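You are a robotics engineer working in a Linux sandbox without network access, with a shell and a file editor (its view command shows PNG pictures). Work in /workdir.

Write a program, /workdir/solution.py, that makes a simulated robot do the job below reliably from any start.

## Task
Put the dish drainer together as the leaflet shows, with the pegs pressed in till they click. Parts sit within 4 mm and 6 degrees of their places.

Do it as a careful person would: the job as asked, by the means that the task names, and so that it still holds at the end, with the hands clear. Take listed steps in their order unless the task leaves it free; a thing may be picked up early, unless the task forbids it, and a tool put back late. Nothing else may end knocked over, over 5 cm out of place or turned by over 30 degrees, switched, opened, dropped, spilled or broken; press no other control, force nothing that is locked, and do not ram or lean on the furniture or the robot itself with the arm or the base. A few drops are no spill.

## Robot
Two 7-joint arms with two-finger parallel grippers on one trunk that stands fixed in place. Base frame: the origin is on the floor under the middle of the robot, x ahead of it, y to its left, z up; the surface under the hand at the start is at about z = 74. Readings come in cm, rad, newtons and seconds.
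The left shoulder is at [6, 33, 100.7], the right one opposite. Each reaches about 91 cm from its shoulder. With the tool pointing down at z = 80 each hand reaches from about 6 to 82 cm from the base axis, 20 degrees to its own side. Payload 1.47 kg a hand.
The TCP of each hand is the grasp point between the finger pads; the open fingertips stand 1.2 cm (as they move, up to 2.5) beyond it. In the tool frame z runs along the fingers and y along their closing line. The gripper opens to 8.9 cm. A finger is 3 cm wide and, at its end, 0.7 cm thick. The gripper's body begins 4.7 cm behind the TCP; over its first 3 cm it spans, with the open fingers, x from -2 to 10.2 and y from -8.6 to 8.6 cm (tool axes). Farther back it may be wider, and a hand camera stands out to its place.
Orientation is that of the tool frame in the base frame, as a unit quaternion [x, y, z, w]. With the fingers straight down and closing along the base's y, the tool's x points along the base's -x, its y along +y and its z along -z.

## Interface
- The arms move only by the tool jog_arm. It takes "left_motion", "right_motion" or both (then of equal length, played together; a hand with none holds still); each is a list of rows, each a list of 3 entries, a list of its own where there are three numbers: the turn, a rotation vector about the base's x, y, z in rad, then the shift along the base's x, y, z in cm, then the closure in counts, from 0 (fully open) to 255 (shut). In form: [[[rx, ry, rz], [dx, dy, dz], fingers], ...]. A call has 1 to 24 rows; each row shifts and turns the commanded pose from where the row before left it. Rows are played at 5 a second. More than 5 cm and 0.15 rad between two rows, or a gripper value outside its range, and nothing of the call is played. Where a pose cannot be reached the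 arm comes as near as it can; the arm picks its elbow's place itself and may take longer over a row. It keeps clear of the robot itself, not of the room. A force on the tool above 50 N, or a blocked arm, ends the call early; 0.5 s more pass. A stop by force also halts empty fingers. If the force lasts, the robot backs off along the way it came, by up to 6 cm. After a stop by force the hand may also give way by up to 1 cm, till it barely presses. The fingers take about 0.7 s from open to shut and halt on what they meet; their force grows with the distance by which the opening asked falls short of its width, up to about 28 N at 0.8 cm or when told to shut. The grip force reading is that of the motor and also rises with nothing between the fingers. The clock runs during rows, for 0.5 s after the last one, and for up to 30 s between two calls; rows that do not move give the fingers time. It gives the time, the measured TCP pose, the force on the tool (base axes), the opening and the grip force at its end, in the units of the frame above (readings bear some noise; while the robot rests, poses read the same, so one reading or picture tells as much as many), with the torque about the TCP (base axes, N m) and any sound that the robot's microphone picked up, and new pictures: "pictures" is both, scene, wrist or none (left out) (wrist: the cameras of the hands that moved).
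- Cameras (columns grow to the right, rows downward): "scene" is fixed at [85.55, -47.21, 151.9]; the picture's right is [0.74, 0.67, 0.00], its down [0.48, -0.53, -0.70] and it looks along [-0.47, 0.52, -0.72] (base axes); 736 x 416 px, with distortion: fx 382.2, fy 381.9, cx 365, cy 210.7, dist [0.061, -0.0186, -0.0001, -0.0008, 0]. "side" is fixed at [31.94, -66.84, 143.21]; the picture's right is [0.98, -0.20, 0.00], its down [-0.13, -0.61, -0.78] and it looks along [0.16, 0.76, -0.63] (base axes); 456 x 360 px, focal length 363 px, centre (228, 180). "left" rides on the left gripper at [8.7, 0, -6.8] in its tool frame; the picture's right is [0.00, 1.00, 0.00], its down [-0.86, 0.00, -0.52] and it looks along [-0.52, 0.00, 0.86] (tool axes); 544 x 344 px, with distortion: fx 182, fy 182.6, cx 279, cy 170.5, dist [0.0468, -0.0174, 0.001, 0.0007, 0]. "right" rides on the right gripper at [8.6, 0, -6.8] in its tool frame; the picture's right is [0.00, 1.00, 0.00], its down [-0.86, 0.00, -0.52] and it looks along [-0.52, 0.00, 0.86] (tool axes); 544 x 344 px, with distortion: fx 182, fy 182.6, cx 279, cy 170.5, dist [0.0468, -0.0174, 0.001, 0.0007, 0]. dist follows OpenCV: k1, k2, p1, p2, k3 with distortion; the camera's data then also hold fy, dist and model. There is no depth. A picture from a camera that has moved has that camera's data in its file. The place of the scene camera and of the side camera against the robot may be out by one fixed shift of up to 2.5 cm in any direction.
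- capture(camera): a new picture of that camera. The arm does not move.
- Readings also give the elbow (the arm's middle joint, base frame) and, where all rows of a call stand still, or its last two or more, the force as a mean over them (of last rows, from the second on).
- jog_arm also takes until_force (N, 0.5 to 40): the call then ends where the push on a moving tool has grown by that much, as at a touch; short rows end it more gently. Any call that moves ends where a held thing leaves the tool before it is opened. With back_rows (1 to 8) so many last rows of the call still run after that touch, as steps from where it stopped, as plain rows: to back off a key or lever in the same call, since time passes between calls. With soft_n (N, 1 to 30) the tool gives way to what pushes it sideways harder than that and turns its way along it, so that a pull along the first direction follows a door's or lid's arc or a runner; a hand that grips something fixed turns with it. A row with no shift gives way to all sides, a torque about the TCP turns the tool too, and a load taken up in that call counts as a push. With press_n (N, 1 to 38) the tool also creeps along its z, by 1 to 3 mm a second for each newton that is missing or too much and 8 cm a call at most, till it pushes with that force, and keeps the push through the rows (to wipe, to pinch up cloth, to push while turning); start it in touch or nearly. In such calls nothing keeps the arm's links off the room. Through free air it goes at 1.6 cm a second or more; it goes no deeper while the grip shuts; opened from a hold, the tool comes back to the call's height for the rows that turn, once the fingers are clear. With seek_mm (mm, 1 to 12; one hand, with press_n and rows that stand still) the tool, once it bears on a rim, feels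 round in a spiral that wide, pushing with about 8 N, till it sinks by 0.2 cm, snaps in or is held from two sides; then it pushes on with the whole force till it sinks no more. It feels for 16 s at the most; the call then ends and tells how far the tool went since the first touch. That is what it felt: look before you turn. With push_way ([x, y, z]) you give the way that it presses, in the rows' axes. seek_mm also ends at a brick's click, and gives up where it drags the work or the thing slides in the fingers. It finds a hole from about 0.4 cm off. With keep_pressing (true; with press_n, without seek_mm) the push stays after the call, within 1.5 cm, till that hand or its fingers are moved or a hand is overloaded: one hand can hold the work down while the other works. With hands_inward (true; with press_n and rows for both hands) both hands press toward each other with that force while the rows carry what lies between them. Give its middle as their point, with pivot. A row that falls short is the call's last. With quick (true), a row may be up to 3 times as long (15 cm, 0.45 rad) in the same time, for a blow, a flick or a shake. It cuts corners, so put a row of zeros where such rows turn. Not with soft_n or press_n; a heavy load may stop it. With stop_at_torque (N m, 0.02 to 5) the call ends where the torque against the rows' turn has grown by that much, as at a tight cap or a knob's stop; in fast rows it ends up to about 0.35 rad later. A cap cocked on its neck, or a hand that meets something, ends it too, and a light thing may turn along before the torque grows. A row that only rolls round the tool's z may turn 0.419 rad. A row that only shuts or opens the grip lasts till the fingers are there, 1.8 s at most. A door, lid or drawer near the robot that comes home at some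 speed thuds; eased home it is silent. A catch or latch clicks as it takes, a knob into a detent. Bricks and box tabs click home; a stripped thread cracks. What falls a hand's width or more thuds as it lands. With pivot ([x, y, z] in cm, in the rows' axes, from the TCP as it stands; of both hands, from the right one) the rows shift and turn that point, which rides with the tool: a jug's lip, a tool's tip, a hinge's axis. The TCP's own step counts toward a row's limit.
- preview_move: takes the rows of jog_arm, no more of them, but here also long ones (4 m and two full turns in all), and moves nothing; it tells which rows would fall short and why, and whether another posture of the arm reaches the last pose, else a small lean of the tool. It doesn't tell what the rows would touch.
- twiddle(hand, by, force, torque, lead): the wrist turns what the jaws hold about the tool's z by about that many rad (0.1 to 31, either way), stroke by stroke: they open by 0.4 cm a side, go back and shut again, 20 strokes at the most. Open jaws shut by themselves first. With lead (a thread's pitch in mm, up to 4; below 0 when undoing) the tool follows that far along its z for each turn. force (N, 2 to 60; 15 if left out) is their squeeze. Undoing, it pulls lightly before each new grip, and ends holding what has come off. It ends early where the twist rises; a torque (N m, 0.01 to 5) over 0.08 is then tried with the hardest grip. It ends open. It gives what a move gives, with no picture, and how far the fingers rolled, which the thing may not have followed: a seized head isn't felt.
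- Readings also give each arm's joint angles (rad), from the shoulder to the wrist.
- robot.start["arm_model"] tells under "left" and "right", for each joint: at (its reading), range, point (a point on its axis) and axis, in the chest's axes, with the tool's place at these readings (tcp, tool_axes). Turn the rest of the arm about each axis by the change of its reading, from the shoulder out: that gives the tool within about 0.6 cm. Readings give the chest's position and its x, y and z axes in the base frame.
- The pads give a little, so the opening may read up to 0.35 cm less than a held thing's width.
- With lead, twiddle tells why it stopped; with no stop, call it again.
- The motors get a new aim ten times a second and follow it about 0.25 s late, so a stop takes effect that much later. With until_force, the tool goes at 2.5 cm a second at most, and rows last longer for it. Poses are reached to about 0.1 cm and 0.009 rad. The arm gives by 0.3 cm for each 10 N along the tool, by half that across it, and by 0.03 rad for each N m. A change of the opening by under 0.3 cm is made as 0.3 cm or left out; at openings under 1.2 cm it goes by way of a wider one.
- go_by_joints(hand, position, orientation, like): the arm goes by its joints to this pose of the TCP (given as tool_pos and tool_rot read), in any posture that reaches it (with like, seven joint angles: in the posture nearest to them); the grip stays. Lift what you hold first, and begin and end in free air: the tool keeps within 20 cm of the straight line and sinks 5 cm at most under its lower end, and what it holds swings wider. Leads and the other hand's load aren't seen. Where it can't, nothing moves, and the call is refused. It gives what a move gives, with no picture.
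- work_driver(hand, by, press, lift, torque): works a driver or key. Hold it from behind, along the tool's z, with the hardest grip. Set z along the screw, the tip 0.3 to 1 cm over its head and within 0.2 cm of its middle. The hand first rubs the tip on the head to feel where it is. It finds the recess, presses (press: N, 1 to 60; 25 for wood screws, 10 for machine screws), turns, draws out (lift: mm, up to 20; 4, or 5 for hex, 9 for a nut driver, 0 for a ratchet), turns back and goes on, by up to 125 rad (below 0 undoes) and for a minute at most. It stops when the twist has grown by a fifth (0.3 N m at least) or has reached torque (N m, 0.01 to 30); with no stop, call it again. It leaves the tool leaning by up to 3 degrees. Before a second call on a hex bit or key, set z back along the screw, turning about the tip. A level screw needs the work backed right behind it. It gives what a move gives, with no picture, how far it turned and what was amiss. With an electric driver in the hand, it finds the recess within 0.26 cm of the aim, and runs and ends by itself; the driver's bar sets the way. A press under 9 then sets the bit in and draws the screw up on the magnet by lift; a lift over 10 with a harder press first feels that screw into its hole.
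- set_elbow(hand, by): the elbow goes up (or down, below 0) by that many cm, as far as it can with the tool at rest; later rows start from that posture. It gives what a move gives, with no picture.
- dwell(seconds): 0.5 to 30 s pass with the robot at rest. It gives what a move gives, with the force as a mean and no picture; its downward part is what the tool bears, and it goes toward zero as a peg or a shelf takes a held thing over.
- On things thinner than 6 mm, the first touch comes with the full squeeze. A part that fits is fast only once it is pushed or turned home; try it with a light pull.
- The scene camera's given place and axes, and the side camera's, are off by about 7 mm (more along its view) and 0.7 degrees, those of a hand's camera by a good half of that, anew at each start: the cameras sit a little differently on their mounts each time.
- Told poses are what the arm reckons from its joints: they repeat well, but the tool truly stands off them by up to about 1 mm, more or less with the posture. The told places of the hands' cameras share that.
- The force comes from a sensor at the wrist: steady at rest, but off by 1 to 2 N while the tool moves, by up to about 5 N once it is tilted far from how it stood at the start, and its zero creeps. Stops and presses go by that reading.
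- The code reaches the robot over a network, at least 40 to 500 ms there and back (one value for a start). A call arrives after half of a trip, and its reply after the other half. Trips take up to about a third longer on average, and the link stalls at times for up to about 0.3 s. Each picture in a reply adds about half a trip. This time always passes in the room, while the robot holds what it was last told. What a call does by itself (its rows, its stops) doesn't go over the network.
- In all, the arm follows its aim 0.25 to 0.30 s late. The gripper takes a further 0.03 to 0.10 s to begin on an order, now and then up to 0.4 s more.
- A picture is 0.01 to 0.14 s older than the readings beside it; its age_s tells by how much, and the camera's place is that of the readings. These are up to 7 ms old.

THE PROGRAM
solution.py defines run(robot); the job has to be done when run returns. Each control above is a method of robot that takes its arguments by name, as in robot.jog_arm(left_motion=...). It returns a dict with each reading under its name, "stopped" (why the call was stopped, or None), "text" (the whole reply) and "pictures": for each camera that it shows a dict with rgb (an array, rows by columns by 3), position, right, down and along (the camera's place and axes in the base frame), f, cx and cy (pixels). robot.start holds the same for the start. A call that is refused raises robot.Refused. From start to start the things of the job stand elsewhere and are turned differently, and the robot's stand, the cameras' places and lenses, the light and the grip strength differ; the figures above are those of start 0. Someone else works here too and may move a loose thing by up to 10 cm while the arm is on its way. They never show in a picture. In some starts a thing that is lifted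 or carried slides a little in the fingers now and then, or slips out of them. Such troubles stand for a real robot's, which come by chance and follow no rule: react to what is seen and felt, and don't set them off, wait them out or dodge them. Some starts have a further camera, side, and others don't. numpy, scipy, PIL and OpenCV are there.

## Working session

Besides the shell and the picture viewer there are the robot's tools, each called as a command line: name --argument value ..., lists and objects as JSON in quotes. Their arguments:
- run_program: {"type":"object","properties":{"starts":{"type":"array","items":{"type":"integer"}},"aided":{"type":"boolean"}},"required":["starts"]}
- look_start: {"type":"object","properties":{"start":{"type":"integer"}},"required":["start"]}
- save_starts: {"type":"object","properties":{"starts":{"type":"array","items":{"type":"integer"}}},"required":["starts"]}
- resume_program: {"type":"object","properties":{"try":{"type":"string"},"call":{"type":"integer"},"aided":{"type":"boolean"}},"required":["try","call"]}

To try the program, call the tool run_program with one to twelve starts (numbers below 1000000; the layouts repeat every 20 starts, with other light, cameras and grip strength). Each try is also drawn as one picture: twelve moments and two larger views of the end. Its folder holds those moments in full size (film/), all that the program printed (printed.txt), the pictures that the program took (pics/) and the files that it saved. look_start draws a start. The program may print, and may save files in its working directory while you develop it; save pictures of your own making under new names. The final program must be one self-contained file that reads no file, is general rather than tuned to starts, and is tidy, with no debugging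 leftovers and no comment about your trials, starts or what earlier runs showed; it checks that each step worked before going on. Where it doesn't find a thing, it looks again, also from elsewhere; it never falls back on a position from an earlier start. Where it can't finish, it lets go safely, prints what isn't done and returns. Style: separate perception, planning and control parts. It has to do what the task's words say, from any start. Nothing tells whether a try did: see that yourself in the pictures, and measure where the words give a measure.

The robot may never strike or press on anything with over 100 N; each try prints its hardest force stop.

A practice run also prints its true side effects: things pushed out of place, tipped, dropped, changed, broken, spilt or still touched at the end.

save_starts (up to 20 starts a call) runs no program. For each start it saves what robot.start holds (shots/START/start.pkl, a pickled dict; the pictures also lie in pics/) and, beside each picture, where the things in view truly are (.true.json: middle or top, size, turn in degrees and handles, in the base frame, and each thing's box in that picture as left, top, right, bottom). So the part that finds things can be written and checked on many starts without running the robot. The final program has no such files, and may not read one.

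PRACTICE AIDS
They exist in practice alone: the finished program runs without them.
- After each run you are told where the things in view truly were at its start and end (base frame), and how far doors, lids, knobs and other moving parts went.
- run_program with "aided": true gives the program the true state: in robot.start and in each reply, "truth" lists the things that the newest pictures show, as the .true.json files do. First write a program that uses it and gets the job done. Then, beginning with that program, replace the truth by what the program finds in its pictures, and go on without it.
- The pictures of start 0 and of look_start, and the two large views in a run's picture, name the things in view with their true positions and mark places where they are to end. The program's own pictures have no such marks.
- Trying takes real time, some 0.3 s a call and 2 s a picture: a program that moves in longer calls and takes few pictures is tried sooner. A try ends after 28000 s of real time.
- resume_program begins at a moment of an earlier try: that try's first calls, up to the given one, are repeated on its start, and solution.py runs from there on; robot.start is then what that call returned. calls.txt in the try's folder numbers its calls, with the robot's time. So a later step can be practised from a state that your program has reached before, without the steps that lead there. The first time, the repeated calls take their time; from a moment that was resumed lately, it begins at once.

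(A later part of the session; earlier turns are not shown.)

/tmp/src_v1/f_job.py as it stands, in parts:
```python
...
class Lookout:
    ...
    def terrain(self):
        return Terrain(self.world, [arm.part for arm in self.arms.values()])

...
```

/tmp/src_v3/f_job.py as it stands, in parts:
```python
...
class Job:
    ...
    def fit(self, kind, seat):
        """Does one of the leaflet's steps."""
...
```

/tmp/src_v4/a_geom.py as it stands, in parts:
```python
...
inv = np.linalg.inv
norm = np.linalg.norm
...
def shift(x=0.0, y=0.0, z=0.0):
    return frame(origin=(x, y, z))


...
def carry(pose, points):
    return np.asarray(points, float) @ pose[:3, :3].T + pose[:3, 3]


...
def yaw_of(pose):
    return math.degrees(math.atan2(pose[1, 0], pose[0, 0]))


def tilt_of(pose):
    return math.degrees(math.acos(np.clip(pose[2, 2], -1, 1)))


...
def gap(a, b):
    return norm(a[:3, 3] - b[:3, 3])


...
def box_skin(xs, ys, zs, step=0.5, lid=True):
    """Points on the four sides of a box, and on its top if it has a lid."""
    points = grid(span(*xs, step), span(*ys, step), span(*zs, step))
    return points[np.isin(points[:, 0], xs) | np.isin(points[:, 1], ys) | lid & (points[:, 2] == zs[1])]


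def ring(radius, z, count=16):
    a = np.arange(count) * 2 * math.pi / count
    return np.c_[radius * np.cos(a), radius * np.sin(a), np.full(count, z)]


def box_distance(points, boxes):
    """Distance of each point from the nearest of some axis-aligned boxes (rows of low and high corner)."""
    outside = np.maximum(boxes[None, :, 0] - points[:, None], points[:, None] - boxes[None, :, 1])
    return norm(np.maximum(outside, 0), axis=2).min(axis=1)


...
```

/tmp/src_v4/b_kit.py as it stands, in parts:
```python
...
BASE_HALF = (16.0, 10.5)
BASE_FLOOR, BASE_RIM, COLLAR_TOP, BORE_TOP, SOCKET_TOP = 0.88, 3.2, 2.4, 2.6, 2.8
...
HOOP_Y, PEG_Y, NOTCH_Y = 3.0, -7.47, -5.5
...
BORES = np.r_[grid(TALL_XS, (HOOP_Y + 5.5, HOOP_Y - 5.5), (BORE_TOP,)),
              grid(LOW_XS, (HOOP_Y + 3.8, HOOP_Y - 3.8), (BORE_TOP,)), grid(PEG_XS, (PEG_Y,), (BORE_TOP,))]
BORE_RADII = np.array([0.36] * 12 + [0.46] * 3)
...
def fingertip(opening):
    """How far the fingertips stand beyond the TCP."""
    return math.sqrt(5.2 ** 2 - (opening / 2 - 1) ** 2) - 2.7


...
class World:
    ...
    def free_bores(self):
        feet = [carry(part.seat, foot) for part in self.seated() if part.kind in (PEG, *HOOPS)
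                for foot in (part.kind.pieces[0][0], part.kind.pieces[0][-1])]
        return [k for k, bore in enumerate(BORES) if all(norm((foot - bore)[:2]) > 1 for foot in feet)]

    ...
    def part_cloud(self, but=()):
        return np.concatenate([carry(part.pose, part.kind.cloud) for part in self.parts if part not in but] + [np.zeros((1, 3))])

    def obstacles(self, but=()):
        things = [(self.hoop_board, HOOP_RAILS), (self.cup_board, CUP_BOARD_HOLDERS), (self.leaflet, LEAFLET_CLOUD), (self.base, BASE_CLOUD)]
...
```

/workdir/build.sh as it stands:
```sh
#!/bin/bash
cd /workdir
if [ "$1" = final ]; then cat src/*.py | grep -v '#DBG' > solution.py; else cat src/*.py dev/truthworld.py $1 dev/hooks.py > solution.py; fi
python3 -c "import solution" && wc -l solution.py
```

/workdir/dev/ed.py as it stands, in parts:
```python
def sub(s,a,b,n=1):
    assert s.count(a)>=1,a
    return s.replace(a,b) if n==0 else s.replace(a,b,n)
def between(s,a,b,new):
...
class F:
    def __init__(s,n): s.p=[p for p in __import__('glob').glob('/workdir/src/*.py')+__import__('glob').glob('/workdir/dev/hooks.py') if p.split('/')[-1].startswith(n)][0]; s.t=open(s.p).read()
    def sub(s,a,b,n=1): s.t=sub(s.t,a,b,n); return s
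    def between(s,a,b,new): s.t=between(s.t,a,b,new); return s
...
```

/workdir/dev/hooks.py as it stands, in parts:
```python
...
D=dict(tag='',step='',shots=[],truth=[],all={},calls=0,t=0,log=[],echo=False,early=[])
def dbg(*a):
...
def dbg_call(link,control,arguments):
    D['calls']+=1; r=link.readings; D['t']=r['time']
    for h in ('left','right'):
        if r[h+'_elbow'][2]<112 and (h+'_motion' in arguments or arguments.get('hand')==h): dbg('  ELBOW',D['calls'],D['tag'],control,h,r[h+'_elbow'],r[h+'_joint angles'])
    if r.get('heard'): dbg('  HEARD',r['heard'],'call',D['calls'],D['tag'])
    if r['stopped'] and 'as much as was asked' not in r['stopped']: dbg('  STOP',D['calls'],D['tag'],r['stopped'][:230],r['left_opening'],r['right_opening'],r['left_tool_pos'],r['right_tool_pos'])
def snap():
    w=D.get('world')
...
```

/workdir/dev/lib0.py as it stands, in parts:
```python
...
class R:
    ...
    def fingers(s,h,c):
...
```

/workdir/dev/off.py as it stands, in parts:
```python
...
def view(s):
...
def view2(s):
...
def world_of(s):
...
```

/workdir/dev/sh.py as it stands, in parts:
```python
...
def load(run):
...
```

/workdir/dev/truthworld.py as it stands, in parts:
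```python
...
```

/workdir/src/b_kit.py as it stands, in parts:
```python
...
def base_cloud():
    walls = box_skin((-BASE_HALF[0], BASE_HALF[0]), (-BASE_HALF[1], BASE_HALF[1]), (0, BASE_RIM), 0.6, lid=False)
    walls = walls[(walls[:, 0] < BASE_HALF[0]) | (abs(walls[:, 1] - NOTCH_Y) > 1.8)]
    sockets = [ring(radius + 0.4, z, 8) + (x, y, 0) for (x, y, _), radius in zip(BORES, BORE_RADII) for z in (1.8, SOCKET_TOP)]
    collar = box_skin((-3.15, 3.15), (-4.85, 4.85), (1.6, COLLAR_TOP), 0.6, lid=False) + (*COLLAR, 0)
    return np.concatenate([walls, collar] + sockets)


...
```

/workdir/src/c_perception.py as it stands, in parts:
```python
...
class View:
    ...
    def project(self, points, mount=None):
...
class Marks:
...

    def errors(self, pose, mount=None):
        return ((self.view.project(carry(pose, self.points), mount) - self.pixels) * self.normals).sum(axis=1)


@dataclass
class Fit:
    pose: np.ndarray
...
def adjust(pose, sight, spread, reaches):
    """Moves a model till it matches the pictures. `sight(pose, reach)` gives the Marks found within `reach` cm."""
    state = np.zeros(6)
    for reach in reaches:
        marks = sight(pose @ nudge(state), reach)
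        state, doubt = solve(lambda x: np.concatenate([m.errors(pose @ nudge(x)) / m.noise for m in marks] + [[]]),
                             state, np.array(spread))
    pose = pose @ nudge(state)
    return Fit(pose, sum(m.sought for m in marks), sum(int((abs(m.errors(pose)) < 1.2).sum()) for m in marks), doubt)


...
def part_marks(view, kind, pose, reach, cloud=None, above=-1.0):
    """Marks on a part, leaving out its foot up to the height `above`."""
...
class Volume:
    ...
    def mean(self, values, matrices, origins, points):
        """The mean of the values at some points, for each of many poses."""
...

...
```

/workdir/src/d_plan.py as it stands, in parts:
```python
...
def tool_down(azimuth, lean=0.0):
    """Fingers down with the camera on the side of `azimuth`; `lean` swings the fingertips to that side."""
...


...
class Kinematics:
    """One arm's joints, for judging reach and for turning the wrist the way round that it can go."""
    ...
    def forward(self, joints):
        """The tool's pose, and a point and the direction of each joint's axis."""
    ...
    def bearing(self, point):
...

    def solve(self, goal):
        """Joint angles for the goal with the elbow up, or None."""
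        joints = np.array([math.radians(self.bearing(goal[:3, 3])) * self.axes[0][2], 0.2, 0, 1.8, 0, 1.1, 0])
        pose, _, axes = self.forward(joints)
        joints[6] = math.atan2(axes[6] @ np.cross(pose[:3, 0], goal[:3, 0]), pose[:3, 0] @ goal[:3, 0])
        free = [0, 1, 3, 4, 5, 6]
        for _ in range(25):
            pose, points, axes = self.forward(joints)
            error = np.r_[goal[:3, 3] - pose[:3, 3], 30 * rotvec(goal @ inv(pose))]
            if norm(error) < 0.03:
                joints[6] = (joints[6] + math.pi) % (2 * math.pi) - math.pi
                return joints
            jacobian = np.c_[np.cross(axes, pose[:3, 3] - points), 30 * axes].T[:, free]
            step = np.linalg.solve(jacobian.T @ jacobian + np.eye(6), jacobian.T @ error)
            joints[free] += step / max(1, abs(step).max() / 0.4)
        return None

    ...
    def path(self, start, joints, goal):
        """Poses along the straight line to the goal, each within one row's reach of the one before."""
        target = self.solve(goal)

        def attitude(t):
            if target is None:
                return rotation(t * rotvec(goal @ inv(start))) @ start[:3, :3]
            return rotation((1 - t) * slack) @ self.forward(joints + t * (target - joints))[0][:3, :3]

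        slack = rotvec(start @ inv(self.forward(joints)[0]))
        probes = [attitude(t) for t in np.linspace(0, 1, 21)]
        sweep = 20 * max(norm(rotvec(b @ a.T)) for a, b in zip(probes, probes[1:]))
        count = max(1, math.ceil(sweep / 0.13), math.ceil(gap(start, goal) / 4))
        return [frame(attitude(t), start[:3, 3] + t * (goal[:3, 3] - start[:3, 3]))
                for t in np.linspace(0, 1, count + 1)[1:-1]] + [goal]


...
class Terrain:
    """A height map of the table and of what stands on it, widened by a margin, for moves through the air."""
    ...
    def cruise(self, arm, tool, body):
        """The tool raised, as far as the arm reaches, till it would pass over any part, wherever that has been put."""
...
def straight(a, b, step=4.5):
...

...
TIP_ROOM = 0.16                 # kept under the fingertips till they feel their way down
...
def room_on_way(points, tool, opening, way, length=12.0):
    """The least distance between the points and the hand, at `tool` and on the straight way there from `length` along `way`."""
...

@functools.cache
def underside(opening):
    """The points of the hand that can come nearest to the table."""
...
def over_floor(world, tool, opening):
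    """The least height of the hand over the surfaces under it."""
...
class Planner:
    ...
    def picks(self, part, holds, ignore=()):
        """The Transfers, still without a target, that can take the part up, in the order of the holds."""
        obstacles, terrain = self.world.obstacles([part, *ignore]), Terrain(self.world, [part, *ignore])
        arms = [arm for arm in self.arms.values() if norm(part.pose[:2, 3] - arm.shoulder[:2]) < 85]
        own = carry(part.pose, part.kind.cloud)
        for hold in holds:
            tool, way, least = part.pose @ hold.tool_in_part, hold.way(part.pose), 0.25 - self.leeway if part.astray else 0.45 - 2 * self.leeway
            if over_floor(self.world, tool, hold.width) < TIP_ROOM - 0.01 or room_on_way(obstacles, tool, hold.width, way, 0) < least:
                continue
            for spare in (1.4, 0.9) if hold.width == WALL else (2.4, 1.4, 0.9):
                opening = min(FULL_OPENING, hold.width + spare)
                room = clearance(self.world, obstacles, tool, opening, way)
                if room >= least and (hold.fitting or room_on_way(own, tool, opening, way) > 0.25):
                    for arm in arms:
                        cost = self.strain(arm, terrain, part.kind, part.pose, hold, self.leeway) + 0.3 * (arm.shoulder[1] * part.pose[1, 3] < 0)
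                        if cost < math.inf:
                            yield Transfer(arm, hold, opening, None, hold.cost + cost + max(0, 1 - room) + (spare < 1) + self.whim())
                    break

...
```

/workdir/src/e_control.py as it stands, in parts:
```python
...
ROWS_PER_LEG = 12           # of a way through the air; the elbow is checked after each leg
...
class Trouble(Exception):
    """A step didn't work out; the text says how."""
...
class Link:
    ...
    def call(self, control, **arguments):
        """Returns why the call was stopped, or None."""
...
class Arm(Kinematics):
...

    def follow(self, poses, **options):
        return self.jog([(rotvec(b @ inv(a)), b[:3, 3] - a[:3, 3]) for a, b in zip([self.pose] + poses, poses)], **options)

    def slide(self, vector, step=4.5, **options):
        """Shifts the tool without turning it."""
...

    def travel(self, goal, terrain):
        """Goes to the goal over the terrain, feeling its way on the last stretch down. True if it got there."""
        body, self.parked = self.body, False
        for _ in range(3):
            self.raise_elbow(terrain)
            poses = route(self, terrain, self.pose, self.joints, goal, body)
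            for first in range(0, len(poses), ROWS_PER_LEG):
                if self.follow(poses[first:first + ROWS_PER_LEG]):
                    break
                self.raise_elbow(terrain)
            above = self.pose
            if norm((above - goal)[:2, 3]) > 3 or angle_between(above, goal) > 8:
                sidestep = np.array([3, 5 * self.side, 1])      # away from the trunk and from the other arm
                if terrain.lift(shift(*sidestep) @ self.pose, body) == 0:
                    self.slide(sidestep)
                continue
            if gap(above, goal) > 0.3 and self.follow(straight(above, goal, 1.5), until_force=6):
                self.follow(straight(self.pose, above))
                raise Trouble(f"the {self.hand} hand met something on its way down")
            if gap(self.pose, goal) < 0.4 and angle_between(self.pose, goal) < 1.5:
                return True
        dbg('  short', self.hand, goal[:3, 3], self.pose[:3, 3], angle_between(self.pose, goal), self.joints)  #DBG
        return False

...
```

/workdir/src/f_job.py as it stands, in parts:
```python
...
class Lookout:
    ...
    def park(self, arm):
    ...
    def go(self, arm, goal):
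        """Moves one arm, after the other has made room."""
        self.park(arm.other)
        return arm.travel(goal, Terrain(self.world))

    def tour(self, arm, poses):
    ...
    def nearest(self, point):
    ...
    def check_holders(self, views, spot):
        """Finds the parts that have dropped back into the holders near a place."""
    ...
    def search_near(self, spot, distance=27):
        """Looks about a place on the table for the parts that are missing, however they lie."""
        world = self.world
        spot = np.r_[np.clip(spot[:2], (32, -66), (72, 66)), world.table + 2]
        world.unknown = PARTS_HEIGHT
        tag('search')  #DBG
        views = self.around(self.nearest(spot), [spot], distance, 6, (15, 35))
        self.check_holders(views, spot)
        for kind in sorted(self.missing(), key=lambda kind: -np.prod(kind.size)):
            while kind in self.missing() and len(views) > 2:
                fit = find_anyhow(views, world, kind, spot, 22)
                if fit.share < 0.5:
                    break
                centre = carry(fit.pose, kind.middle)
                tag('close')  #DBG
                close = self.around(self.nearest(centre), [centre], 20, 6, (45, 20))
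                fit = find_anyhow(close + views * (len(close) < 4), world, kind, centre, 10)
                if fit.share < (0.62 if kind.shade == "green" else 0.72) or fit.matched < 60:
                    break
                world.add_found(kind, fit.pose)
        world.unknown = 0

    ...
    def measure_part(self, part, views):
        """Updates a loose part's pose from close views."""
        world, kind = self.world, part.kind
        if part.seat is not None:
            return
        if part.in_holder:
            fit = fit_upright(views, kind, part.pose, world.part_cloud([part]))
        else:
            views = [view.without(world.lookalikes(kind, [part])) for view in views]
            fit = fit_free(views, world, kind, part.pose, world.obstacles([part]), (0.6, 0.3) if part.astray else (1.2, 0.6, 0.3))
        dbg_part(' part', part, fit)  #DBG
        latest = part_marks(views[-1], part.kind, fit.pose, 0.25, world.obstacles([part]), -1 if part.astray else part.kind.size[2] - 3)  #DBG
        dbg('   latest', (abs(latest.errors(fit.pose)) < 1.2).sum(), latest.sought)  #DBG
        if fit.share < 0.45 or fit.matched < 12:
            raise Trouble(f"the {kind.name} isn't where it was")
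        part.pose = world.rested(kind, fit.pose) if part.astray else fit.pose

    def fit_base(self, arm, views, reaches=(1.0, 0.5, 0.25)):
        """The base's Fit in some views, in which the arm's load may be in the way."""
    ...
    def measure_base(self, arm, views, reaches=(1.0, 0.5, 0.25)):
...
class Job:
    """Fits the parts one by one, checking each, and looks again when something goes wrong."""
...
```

```bash
cd /workdir && export OMP_NUM_THREADS=1 && PYTHONPATH=dev python3 - <<'EOF'
from ed import F
with F('b_') as f:
    f.sub("""    walls = box_skin((-BASE_HALF[0], BASE_HALF[0]), (-BASE_HALF[1], BASE_HALF[1]), (0, BASE_RIM), 0.6, lid=False)
    walls = walls[(walls[:, 0] < BASE_HALF[0]) | (abs(walls[:, 1] - NOTCH_Y) > 1.8)]
    sockets = [ring(radius + 0.4, z, 8) + (x, y, 0) for (x, y, _), radius in zip(BORES, BORE_RADII) for z in (1.8, SOCKET_TOP)]
""","""    faces = ((BASE_HALF, (0, BASE_RIM)), (np.subtract(BASE_HALF, 0.42), (BASE_RIM - 0.6, BASE_RIM)))
    walls = np.concatenate([box_skin((-x, x), (-y, y), zs, 0.6, lid=False) for (x, y), zs in faces])
    walls = walls[(walls[:, 0] < 15.5) | (abs(walls[:, 1] - NOTCH_Y) > 1.8)]
    sockets = [ring(2.1 * radius, z, 8) + (x, y, 0) for (x, y, _), radius in zip(BORES, BORE_RADII) for z in (1.8, SOCKET_TOP)]
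""")
with F('d_') as f:
    f.sub("""@functools.cache
def underside""","""def between_pads(points, tool, width):
    \"\"\"True if any of the points would be caught between the fingers.\"\"\"
    return box_distance(carry(inv(tool), points), np.array([[(-1.5, -width / 2, -2), (1.5, width / 2, fingertip(width))]])).min() == 0


@functools.cache
def underside""")
    f.sub("""            if over_floor(self.world, tool, hold.width) < TIP_ROOM - 0.01 or room_on_way(obstacles, tool, hold.width, way, 0) < least:
                continue
""","""            if (over_floor(self.world, tool, hold.width) < TIP_ROOM - 0.01 or room_on_way(obstacles, tool, hold.width, way, 0) < least
                    or between_pads(obstacles, tool, hold.width)):
                continue
""")
    f.sub("""        target = self.solve(goal)

        def attitude""","""        target = self.solve(goal)
        if abs(joints[2]) > math.pi / 2:        # the same posture, by way of the shoulder's other solution
            joints = np.r_[joints[0] - math.copysign(math.pi, joints[0]), -joints[1], joints[2] - math.copysign(math.pi, joints[2]), joints[3:]]

        def attitude""")
with F('e_') as f:
    f.sub("""    def follow(self, poses, **options):
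""","""    def follow(self, poses, **options):
        poses = straight(self.pose, poses[0]) + poses[1:] if poses else poses
""")
    f.sub("""                if self.follow(poses[first:first + ROWS_PER_LEG]):
                    break
""","""                leg = poses[first:first + ROWS_PER_LEG]
                if self.follow(leg) or gap(self.pose, leg[-1]) > 3:
                    break
""")
    f.sub("""    def travel(self, goal, terrain):""","""    def untwist(self, terrain):
        \"\"\"The shoulder and the wrist can slip into mirrored postures, close to their limits; this brings them out.\"\"\"
        if max(abs(self.joints[[2, 4]])) > 1.8:
            joints = self.upper_arm_upright(self.pose[:3, 3])
            pose = self.forward(joints)[0]
            self.travel(pose, terrain)
            dbg('  UNTWIST', self.hand, self.joints, gap(self.pose, pose))  #DBG
            self.link.call("go_by_joints", hand=self.hand, position=pose[:3, 3].tolist(),
                           orientation=Rotation.from_matrix(pose[:3, :3]).as_quat().tolist(), like=joints.tolist())
            dbg('  UNTWISTED', self.joints, self.link.readings['text'][:200])  #DBG

    def travel(self, goal, terrain):""")
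with F('d_') as f:
    f.sub("""    def solve(self, goal):
        \"\"\"Joint angles for the goal with the elbow up, or None.\"\"\"
        joints = np.array([math.radians(self.bearing(goal[:3, 3])) * self.axes[0][2], 0.2, 0, 1.8, 0, 1.1, 0])
""","""    def upper_arm_upright(self, point):
        \"\"\"Joint angles that hold the hand high, fingers down, in the direction of a point.\"\"\"
        return np.array([math.radians(self.bearing(point)) * self.axes[0][2], 0, 0, 1.7, 0, math.pi - 1.7, 0])

    def solve(self, goal):
        \"\"\"Joint angles for the goal with the elbow up, or None.\"\"\"
        joints = self.upper_arm_upright(goal[:3, 3]) + (0, 0.2, 0, 0.1, 0, -0.3, 0)
""")
with F('f_') as f:
    f.sub("""        self.park(arm.other)
        return arm.travel(goal, Terrain(self.world))
""","""        terrain = Terrain(self.world)
        self.park(arm.other)
        arm.untwist(terrain)
        return arm.travel(goal, terrain)
""")
    f.between("        latest = part_marks(views[-1]","        part.pose = world.rested","""        latest = part_marks(views[-1], kind, fit.pose, 0.25, world.obstacles([part]), -1 if part.astray else kind.size[2] - 3)
        gone = latest.sought > 60 and latest.matched(fit.pose) < 0.1 * latest.sought
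        dbg('   latest', latest.matched(fit.pose), latest.sought)  #DBG
        if gone or fit.share < 0.38 or fit.matched < 11:
            raise Trouble(f"the {kind.name} isn't where it was")
""")
    f.sub("""        self.check_holders(views, spot)
        for kind in sorted""","""        if norm(spot - world.base[:3, 3]) < 22:
            self.measure_base(self.nearest(spot), views, (1.5, 1.0, 0.5, 0.25))
        self.check_holders(views, spot)
        for kind in sorted""")
with F('c_') as f:
    f.sub("""    def errors(self, pose, mount=None):
        return ((self.view.project(carry(pose, self.points), mount) - self.pixels) * self.normals).sum(axis=1)
""","""    def errors(self, pose, mount=None):
        return ((self.view.project(carry(pose, self.points), mount) - self.pixels) * self.normals).sum(axis=1)

    def matched(self, pose):
        return int((abs(self.errors(pose)) < 1.2).sum())
""")
    f.sub("sum(int((abs(m.errors(pose)) < 1.2).sum()) for m in marks)","sum(m.matched(pose) for m in marks)")
s=open('dev/hooks.py').read()
s=s.replace("    if r.get('heard')","""    for h in ('left','right'):
        j=r[h+'_joint angles']; fl=bool(max(abs(j[2]),abs(j[4]))>1.8)
        if fl!=D.get('fl'+h,False): D['fl'+h]=fl; dbg('  FLIP',fl,D['calls'],D['tag'],control,h,r[h+'_tool_pos'],D.get('j'+h),j)
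        D['j'+h]=j
    if r.get('heard')""",1)
open('dev/hooks.py','w').write(s)
EOF
./build.sh; cd dev; python3 - <<'EOF'
from q2 import *
A={h:Kinematics(st,h) for h in('left','right')}
for a in A.values():
    j=a.upper_arm_upright(np.array([50,0,0])); p=a.forward(j)[0]; print(j,p[:3,3],tilt_of(p),yaw_of(p)); print(a.solve(shift(24, 52 * a.side, 108) @ tool_down(45 * a.side)))
# base check on search views
for run in ('25.44','25.63','25.146','22.128','22.81','22.23'):
    sh=load(run); i=0
    while i<len(sh):
        if sh[i]['tag'].endswith('search'):
            k=i
            while k<len(sh) and sh[k]['tag']==sh[i]['tag'] and k<i+6: k+=1
            w=world_of(sh[i]); vs=[view2(s) for s in sh[i:k]]; c=np.mean([s['tool'][:3,3] for s in sh[i:k]],0)
            f=fit_base(vs,w.base,w.free_bores(),w.part_cloud(),None,(1.5,1,.5,.25)); print(run,sh[i]['tag'],round(norm((c-w.base[:3,3])[:2])),f.matched,f.sought,(inv(w.base)@f.pose)[:3,3].round(2)); i=k
        else: i+=1
EOF
```

```text
2651 solution.py
[0.643 0.    0.    1.7   0.    1.442 0.   ] [ 44.244   4.336 108.574] 180.0 -36.850092049297636
[-0.812 -0.739  0.     2.338  0.     1.543 -0.027]
[0.644 0.    0.    1.7   0.    1.442 0.   ] [ 44.235  -4.289 108.576] 180.0 36.904771220949904
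[-0.814 -0.74   0.     2.338  0.     1.543 -0.028]
25.44 1tal_Rsearch 14 618 670 [-0.    0.01 -0.1 ]
25.44 1tal_RRRRsearch 33 272 379 [ 0.01 -0.06 -0.11]
25.44 4tal_Rsearch 3 624 653 [-0.01  0.01 -0.06]
25.44 4tal_Rsearch 2 590 620 [-0.01 -0.   -0.06]
25.44 4tal_Rsearch 2 588 621 [ 0.01  0.   -0.07]
25.44 4tal_Rsearch 3 567 617 [-0.   -0.03 -0.08]
25.44 4tal_Rsearch 4 86 688 [ 1.13 -0.63  0.06]
25.63 2tal_Rsearch 35 199 377 [-0.09 -0.01 -0.05]
25.63 4tal_Rsearch 17 480 555 [-0.06  0.01 -0.04]
25.63 5low_Rsearch 20 446 518 [-0.06 -0.01 -0.05]
25.146 2tal_Rsearch 37 129 306 [-0.02 -0.04 -0.07]
25.146 5low_Rsearch 23 274 314 [ 0.01  0.   -0.06]
22.128 1tal_Rsearch 1 691 737 [-0.05  0.08  0.01]
22.128 8div_Rsearch 42 93 171 [ 0.18 -0.    0.02]
22.81 0spo_Rsearch 31 243 382 [-0.13  0.14 -0.08]
22.81 1tal_Rsearch 26 360 449 [ 0.25 -0.06 -0.08]
22.23 6low_Rsearch 6 496 610 [-0.05  0.16 -0.07]
22.23 6low_Rsearch 6 496 607 [-0.09  0.18 -0.09]
```

```bash
cd /workdir && cat > dev/exp5.py <<'EOF'

def run(robot):
    job=Job(robot); D['echo']=True
    arm=job.arms['left']
    dbg(arm.joints,arm.pose[:3,3])
    job.lookout.go(arm,shift(50,10,112)@tool_down(0))
    dbg(arm.joints,arm.pose[:3,3])
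    job.lookout.park(arm)
    dbg(arm.joints,arm.pose[:3,3])
EOF
./build.sh dev/exp5.py
```

```text
2660 solution.py
```

resume_program --try "025_start44" --call 1293

```text
start 44: the program ran to its end; ended at 2387 s after 8 calls; force stops 0; side effects: none; picture: runs/026_start44/film.png
truly, at the start (base frame, cm): drainer base middle [48.6, 4.2, 75.6], turned -88.0 degrees; tall hoop middle [54.1, 45.4, 79.8], turned -93.0 degrees; tall hoop middle [53.2, 30.4, 79.8], turned -93.0 degrees; tall hoop middle [38.5, 38.8, 79.8], turned -93.0 degrees; tall hoop middle [38.1, 31.3, 79.8], turned -93.0 degrees; low hoop middle [53.7, 37.9, 78.1], turned -93.0 degrees; low hoop middle [38.9, 46.3, 78.1], turned -93.0 degrees; cutlery cup middle [37.4, -21.9, 79.6], turned -49.0 degrees; cup divider middle [36.9, -34.0, 80.5], turned -90.0 degrees; drain spout middle [41.5, -36.7, 76.0], turned -6.0 degrees; glass peg middle [57.8, -20.3, 80.8], turned 90.0 degrees; glass peg middle [57.8, -26.8, 80.8], turned 90.0 degrees; glass peg middle [57.9, -33.3, 80.8], turned 90.0 degrees; hoop board middle [46.1, 38.4, 75.6], turned -93.0 degrees; cutlery cup board middle [46.8, -28.4, 75.7], turned -90.0 degrees; leaflet middle [74.7, 4.6, 87.3], turned -89.0 degrees
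truly, at the end (base frame, cm): drainer base middle [48.0, 2.2, 75.6], turned -66.0 degrees; tall hoop middle [47.4, 2.3, 75.2], turned 86.0 degrees; tall hoop middle [48.2, 9.2, 79.8], turned -66.0 degrees; tall hoop middle [46.7, 12.5, 79.8], turned -66.0 degrees; tall hoop middle [45.3, 15.8, 79.8], turned -66.0 degrees; low hoop middle [53.7, 37.9, 78.1], turned -93.0 degrees; low hoop middle [38.9, 46.3, 78.1], turned -93.0 degrees; cutlery cup middle [37.4, -21.9, 79.6], turned -49.0 degrees; cup divider middle [36.9, -34.0, 80.5], turned -90.0 degrees; drain spout middle [50.1, -16.4, 76.0], turned -66.0 degrees; glass peg middle [57.8, -20.3, 80.8], turned 90.0 degrees; glass peg middle [57.8, -26.8, 80.8], turned 90.0 degrees; glass peg middle [57.9, -33.3, 80.8], turned 90.0 degrees; hoop board middle [46.1, 38.4, 75.6], turned -93.0 degrees; pepperoni pizza slice middle [51.5, -60.0, 76.0], turned -87.0 degrees
[-2.55 -1.22  2.35  0.45 -1.98 -1.24  1.91] [61.48 -5.32 90.66]
  FLIP True 1  jog_arm left [61.49, -5.32, 90.64] None [-2.546, -1.216, 2.354, 0.45, -1.979, -1.243, 1.908]
  ELBOW 2  jog_arm left [31.1, 19.01, 108.42] [-2.468, -1.223, 2.039, 0.543, -1.684, -1.319, 1.847]
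  ELBOW 3  jog_arm left [30.77, 18.6, 108.79] [-2.443, -1.227, 1.929, 0.567, -1.59, -1.36, 1.84]
  ELBOW 4  jog_arm left [31.49, 19.79, 108.7] [-2.492, -1.234, 1.925, 0.457, -1.59, -1.381, 1.904]
  short left [ 45.34   5.83 108.57] [60.93 -5.   93.9 ] 57.3 [-2.49 -1.23  1.93  0.46 -1.59 -1.38  1.9 ]
  UNTWIST left [-2.49 -1.23  1.93  0.46 -1.59 -1.38  1.9 ] 23.997
  FLIP False 5  go_by_joints left [45.37, 5.83, 108.61] [-2.492, -1.234, 1.925, 0.457, -1.59, -1.381, 1.904] [0.368, -0.002, 0.236, 1.703, 0.0, 1.436, -0.003]
  UNTWISTED [ 0.37 -0.    0.24  1.7   0.    1.44 -0.  ] time: 2380.2
left_tool_pos: [45.37, 5.83, 108.61]
left_tool_rot: [0.954, -0.299, 0.002, 0.001]
left_contact_force: [0.9, 0.3, -0.9]
left_wrist_torque: [-0.07, 0.16, 0.02]
left_opening: 8.9
left_grippe
[ 0.32  0.09  0.17  1.49 -0.01  1.57  0.49] [ 50.04   9.95 112.  ]
[-0.14 -0.83 -0.41  2.32 -0.29  1.61  0.35] [ 24.09  51.96 108.04]
END t 2386.8 calls 8 pics 0
```

```bash
cd /workdir && export OMP_NUM_THREADS=1 && PYTHONPATH=dev python3 - <<'EOF'
from ed import F
with F('e_') as f:
    f.sub("""            self.travel(pose, terrain)
            dbg('  UNTWIST',""","""            self.follow([terrain.cruise(self, self.pose, self.body)])
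            self.slide((pose - self.pose)[:3, 3])
            dbg('  UNTWIST',""")
    f.sub("dbg('  UNTWISTED', self.joints, self.link.readings['text'][:200])","dbg('  UNTWISTED', self.joints)")
EOF
cat dev/exp3.py
```

```text
# deliberate drops during the carry, to exercise the recovery
DROP=dict(left=None,rng=None)
PLAN={'spout':1,'tall hoop':2,'low hoop':1,'cup':1,'divider':1,'peg':2}
_jog=Arm.jog
def jog(self,steps,**options):
    if DROP['left'] is None:
        DROP['left']=dict(PLAN); DROP['rng']=np.random.default_rng(int(self.link.robot.start['left_tool_pos'][0]*100)); DROP['done']=set()
    n=len(D['world'].seated()) if 'world' in D else 0
    if self.load and D['tag']=='hover' and len(steps)>=5 and not options and DROP['left'][self.load.name]>0 and n not in DROP['done']:
        DROP['left'][self.load.name]-=1; DROP['done'].add(n)
        k=int(DROP['rng'].integers(1,min(len(steps),22)-1)); op=int(255*(1-min(8.9,self.hold.width+3)/8.9))
        rows=[[np.asarray(a,float).tolist(),np.asarray(b,float).tolist(),255 if i<k else op] for i,(a,b) in enumerate(steps[:k+2])]
        self.link.call('jog_arm',**{f'{self.hand}_motion':rows})
        dbg('== DROP',self.load.name,k,len(steps),self.pose[:3,3]); D['drop']=self.load.name
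        self.link.call('jog_arm',**{f'{self.hand}_motion':[[[0,0,0],[0,0,0],op]]*4})
        self.link.call('jog_arm',**{f'{self.hand}_motion':[[[0,0,0],[0,0,0],255]]})
    return _jog(self,steps,**options)
Arm.jog=jog
```

```bash
cd /workdir && sed -i "s/np.random.default_rng(int(self.link.robot.start\['left_tool_pos'\]\[0\]\*100))/np.random.default_rng(int(self.link.robot.start['pictures']['left']['rgb'].sum()))/" dev/exp3.py && grep -n default_rng dev/exp3.py | cut -c1-200 && ./build.sh dev/exp3.py
```

```text
7:        DROP['left']=dict(PLAN); DROP['rng']=np.random.default_rng(int(self.link.robot.start['pictures']['left']['rgb'].sum())); DROP['done']=set()
2670 solution.py
```

run_program --starts '[20,21,28,47]' --aided true

```text
start 20: the program ran to its end; ended at 3972 s after 2364 calls; force stops 0; side effects: drainer cup was dropped, not set down; drainer hoop3 was dropped, not set down; drainer hoop2 was dropped, not set down; picture: runs/027_start20/film.png
truly, at the start (base frame, cm): drainer base middle [45.8, 7.7, 75.6], turned -165.0 degrees; tall hoop middle [57.5, 53.1, 79.8], turned -96.0 degrees; tall hoop middle [55.9, 38.2, 79.8], turned -96.0 degrees; tall hoop middle [41.6, 47.2, 79.8], turned -96.0 degrees; tall hoop middle [40.8, 39.7, 79.8], turned -96.0 degrees; low hoop middle [56.7, 45.6, 78.1], turned -96.0 degrees; low hoop middle [42.3, 54.7, 78.1], turned -96.0 degrees; cutlery cup middle [35.3, -16.5, 79.6], turned 44.0 degrees; cup divider middle [40.5, -30.7, 80.5], turned -87.0 degrees; drain spout middle [53.1, -31.5, 76.0], turned 34.0 degrees; glass peg middle [60.8, -16.3, 80.8], turned 93.0 degrees; glass peg middle [61.1, -22.7, 80.8], turned 93.0 degrees; glass peg middle [61.4, -29.2, 80.8],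 turned 93.0 degrees; hoop board middle [49.1, 46.4, 75.6], turned -96.0 degrees; cutlery cup board middle [50.2, -24.8, 75.7], turned -87.0 degrees
truly, at the end (base frame, cm): drainer base middle [45.8, 7.7, 75.6], turned -165.0 degrees; tall hoop middle [52.7, 6.5, 79.8], turned -165.0 degrees; tall hoop middle [49.2, 5.5, 79.8], turned -166.0 degrees; tall hoop middle [56.2, 7.3, 79.8], turned -165.0 degrees; tall hoop middle [59.6, 8.3, 79.8], turned 15.0 degrees; low hoop middle [42.3, 3.7, 78.1], turned -165.0 degrees; low hoop middle [45.7, 4.6, 78.1], turned 14.0 degrees; cutlery cup middle [36.1, 0.9, 79.6], turned -165.0 degrees; cup divider middle [36.2, 0.9, 80.9], turned -165.0 degrees; drain spout middle [27.1, 8.6, 75.9], turned -165.0 degrees; glass peg middle [38.5, 13.6, 81.0], turned 56.0 degrees; glass peg middle [55.1, 17.9, 81.0], turned 135.0 degrees; glass peg middle [46.9, 15.7, 81.0], turned -140.0 degrees; hoop board middle [49.2, 45.7, 75.6], turned -94.0 degrees; pepperoni pizza slice middle [51.5, -55.0, 76.0], turned -87.0 degrees
Searching, as the spout slipped out of the fingers.
Searching, as the tall hoop slipped out of the fingers.
Searching, as the tall hoop slipped out of the fingers.
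Searching, as the low hoop slipped out of the fingers.
Looking again, as the fingers missed the low hoop.
Looking again, as the fingers missed the low hoop.
Looking again, as the fingers missed the low hoop.
Looking again, as the robot refused a move: it found no way there; nothing moved.
Searching, as the cup slipped out of the fingers.
Searching, as the divider slipped out of the fingers.
Searching, as the peg slipped out of the fingers.
Searching, as the peg slipped out of the fingers.
Searching, as the low hoop isn't in its seat.
All parts are fitted.

start 21: the program ran to its end; ended at 3121 s after 1649 calls; force stops 0; side effects: drainer hoop3 was dropped, not set down; drainer cup was dropped, not set down; drainer hoop2 was dropped, not set down; picture: runs/027_start21/film.png
truly, at the start (base frame, cm): drainer base middle [60.3, 1.8, 75.6], turned -15.0 degrees; tall hoop middle [72.0, 42.1, 79.8], turned -90.0 degrees; tall hoop middle [72.0, 27.1, 79.8], turned -90.0 degrees; tall hoop middle [56.8, 34.6, 79.8], turned -90.0 degrees; tall hoop middle [56.8, 27.1, 79.8], turned -90.0 degrees; low hoop middle [72.0, 34.6, 78.1], turned -90.0 degrees; low hoop middle [56.8, 42.1, 78.1], turned -90.0 degrees; cutlery cup middle [44.9, -23.6, 79.4], turned 158.0 degrees; cup divider middle [51.4, -40.0, 80.5], turned -92.0 degrees; drain spout middle [60.5, -44.4, 76.0], turned -148.0 degrees; glass peg middle [72.9, -27.2, 80.8], turned 88.0 degrees; glass peg middle [72.6, -33.7, 80.8], turned 88.0 degrees; glass peg middle [72.4, -40.2, 80.8], turned 88.0 degrees; hoop board middle [64.4, 34.6, 75.6], turned -90.0 degrees; cutlery cup board middle [61.6, -34.8, 75.7], turned -92.0 degrees
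truly, at the end (base frame, cm): drainer base middle [60.3, 1.8, 75.6], turned -15.0 degrees; tall hoop middle [55.0, 6.4, 79.8], turned -15.0 degrees; tall hoop middle [58.5, 5.5, 79.8], turned 165.0 degrees; tall hoop middle [51.5, 7.4, 79.8], turned 165.0 degrees; tall hoop middle [48.1, 8.3, 79.8], turned 165.0 degrees; low hoop middle [65.4, 3.6, 78.1], turned -15.0 degrees; low hoop middle [61.9, 4.5, 78.1], turned 165.0 degrees; cutlery cup middle [72.2, 3.0, 79.6], turned 165.0 degrees; cup divider middle [48.1, -8.8, 74.1], turned 74.0 degrees; drain spout middle [76.1, -8.2, 75.9], turned -15.0 degrees; glass peg middle [72.9, -27.2, 80.8], turned 88.0 degrees; glass peg middle [72.7, -33.7, 80.8], turned 88.0 degrees; glass peg middle [72.5, -40.2, 80.8], turned 88.0 degrees
Searching, as the spout slipped out of the fingers.
Searching, as the tall hoop slipped out of the fingers.
Searching, as the tall hoop slipped out of the fingers.
Searching, as the low hoop slipped out of the fingers.
Searching, as the cup slipped out of the fingers.
Searching, as the divider slipped out of the fingers.
Looking again, as the divider can't be brought to its place.
Looking again, as the divider can't be brought to its place.
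Looking again, as the divider can't be brought to its place.
Looking again, as the divider can't be brought to its place.
Looking again, as the divider can't be brought to its place.
Looking again, as the divider can't be brought to its place.
Looking again, as the divider can't be brought to its place.
Looking again, as the divider can't be brought to its place.
Not fitted: divider, peg, peg, peg

start 28: the program ran to its end; ended at 3778 s after 2523 calls; force stops 0; side effects: none; picture: runs/027_start28/film.png
truly, at the start (base frame, cm): drainer base middle [50.8, 12.5, 75.6], turned -87.0 degrees; tall hoop middle [57.2, 54.1, 79.8], turned -80.0 degrees; tall hoop middle [59.8, 39.3, 79.8], turned -80.0 degrees; tall hoop middle [43.5, 44.0, 79.8], turned -80.0 degrees; tall hoop middle [44.9, 36.6, 79.8], turned -80.0 degrees; low hoop middle [58.5, 46.7, 78.1], turned -80.0 degrees; low hoop middle [42.2, 51.4, 78.1], turned -80.0 degrees; cutlery cup middle [49.1, -9.4, 79.4], turned -24.0 degrees; cup divider middle [41.5, -29.0, 80.5], turned -90.0 degrees; drain spout middle [53.4, -32.3, 76.0], turned -127.0 degrees; glass peg middle [62.5, -15.5, 80.8], turned 90.0 degrees; glass peg middle [62.5, -22.0, 80.8], turned 90.0 degrees; glass peg middle [62.5, -28.5, 80.8], turned 90.0 degrees; cutlery cup board middle [51.5, -23.5, 75.7], turned -90.0 degrees; hoop board middle [51.0, 45.4, 75.6], turned -80.0 degrees
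truly, at the end (base frame, cm): drainer base middle [50.8, 12.5, 75.6], turned -87.0 degrees; tall hoop middle [57.2, 54.1, 79.8], turned -80.0 degrees; tall hoop middle [59.8, 39.3, 79.8], turned -80.0 degrees; tall hoop middle [43.5, 44.0, 79.8], turned -80.0 degrees; tall hoop middle [44.9, 36.6, 79.8], turned -80.0 degrees; low hoop middle [58.5, 46.7, 78.1], turned -80.0 degrees; low hoop middle [42.2, 51.4, 78.1], turned -80.0 degrees; cutlery cup middle [49.7, -22.6, 79.6], turned -90.0 degrees; cup divider middle [41.5, -29.0, 80.5], turned -90.0 degrees; drain spout middle [52.9, -24.2, 85.5], turned -127.0 degrees; glass peg middle [62.5, -15.5, 80.8], turned 90.0 degrees; glass peg middle [62.5, -22.0, 80.8], turned 90.0 degrees; glass peg middle [62.5, -28.5, 80.8], turned 90.0 degrees; hoop board middle [51.0, 45.4, 75.6], turned -80.0 degrees
truly, parts that move: pizza box inner wall turns from 90 (shut) to 0 (open) degrees: 0 at the start, 0 to 0 on the way, 0 at the end; pizza box right front ear turns from 90 (shut) to 0 (open) degrees: -0 at the start, -0 to -0 on the way, -0 at the end; pizza box right side turns from 90 (shut) to 0 (open) degrees: 0 at the start, 0 to 0 on the way, 0 at the end
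Searching, as the spout slipped out of the fingers.
Looking again, as the spout wasn't found.
Looking again, as the spout wasn't found.
Looking again, as the spout wasn't found.
Looking again, as the spout wasn't found.
Looking again, as the spout wasn't found.
Looking again, as the spout wasn't found.
Looking again, as the spout wasn't found.
Looking again, as the spout wasn't found.
Not fitted: spout, tall hoop, tall hoop, tall hoop, tall hoop, low hoop, low hoop, cup, divider, peg, peg, peg

start 47: the program ran to its end; ended at 3933 s after 2097 calls; force stops 0; side effects: none; picture: runs/027_start47/film.png
truly, at the start (base frame, cm): drainer base middle [47.1, 9.9, 75.6], turned 162.0 degrees; tall hoop middle [53.9, 51.5, 79.8], turned -103.0 degrees; tall hoop middle [50.4, 36.9, 79.8], turned -103.0 degrees; tall hoop middle [37.3, 47.7, 79.8], turned -103.0 degrees; tall hoop middle [35.6, 40.4, 79.8], turned -103.0 degrees; low hoop middle [52.1, 44.2, 78.1], turned -103.0 degrees; low hoop middle [39.1, 55.0, 78.1], turned -103.0 degrees; cutlery cup middle [56.1, -32.6, 79.6], turned 89.0 degrees; cup divider middle [37.5, -29.2, 80.5], turned -83.0 degrees; drain spout middle [39.0, -9.2, 75.1], turned -2.0 degrees; glass peg middle [56.8, -13.4, 80.8], turned 97.0 degrees; glass peg middle [57.6, -19.8, 80.8], turned 97.0 degrees; glass peg middle [58.3, -26.3, 80.8], turned 97.0 degrees; hoop board middle [44.7, 45.9, 75.6], turned -103.0 degrees; cutlery cup board middle [46.8, -22.6, 75.7], turned -83.0 degrees
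truly, at the end (base frame, cm): drainer base middle [47.1, 9.9, 75.6], turned 162.0 degrees; tall hoop middle [48.8, 6.3, 79.8], turned -18.0 degrees; tall hoop middle [51.9, 5.2, 79.8], turned -18.0 degrees; tall hoop middle [55.9, 3.9, 79.8], turned 162.0 degrees; tall hoop middle [59.0, 2.9, 79.8], turned 162.0 degrees; low hoop middle [45.3, 7.4, 78.1], turned -18.0 degrees; low hoop middle [41.9, 8.5, 78.1], turned 162.0 degrees; cutlery cup middle [35.2, 9.4, 79.6], turned 162.0 degrees; cup divider middle [35.3, 9.4, 80.9], turned -18.0 degrees; drain spout middle [31.9, 20.8, 75.9], turned 162.0 degrees; glass peg middle [60.4, 13.4, 81.0], turned -132.0 degrees; glass peg middle [52.4, 16.1, 81.0], turned -80.0 degrees; glass peg middle [44.2, 18.8, 81.0], turned 57.0 degrees; hoop board middle [44.5, 45.8, 75.6], turned -104.0 degrees; pepperoni pizza slice middle [51.5, -55.0, 76.0], turned -87.0 degrees
Looking again, as the spout isn't where it was.
Searching, as the spout slipped out of the fingers.
Searching, as the tall hoop slipped out of the fingers.
Searching, as the tall hoop slipped out of the fingers.
Offering it anew, as the tall hoop has shifted in the right hand.
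Offering it anew, as the tall hoop has shifted in the right hand.
Searching, as the low hoop slipped out of the fingers.
Searching, as the cup slipped out of the fingers.
Offering it anew, as the fingers missed the cup.
Searching, as the divider slipped out of the fingers.
Looking again, as the fingers missed the divider.
Looking again, as the fingers missed the divider.
Looking again, as the fingers missed the divider.
Looking again, as the fingers missed the divider.
Searching, as the divider slipped out of the fingers.
Searching, as the divider slipped out of the fingers.
Searching, as the peg slipped out of the fingers.
Searching, as the peg slipped out of the fingers.
Offering it anew, as the peg can't be made out in the right hand.
Offering it anew, as the peg can't be made out in the right hand.
Offering it anew, as the peg can't be made out in the right hand.
All parts are fitted.
```

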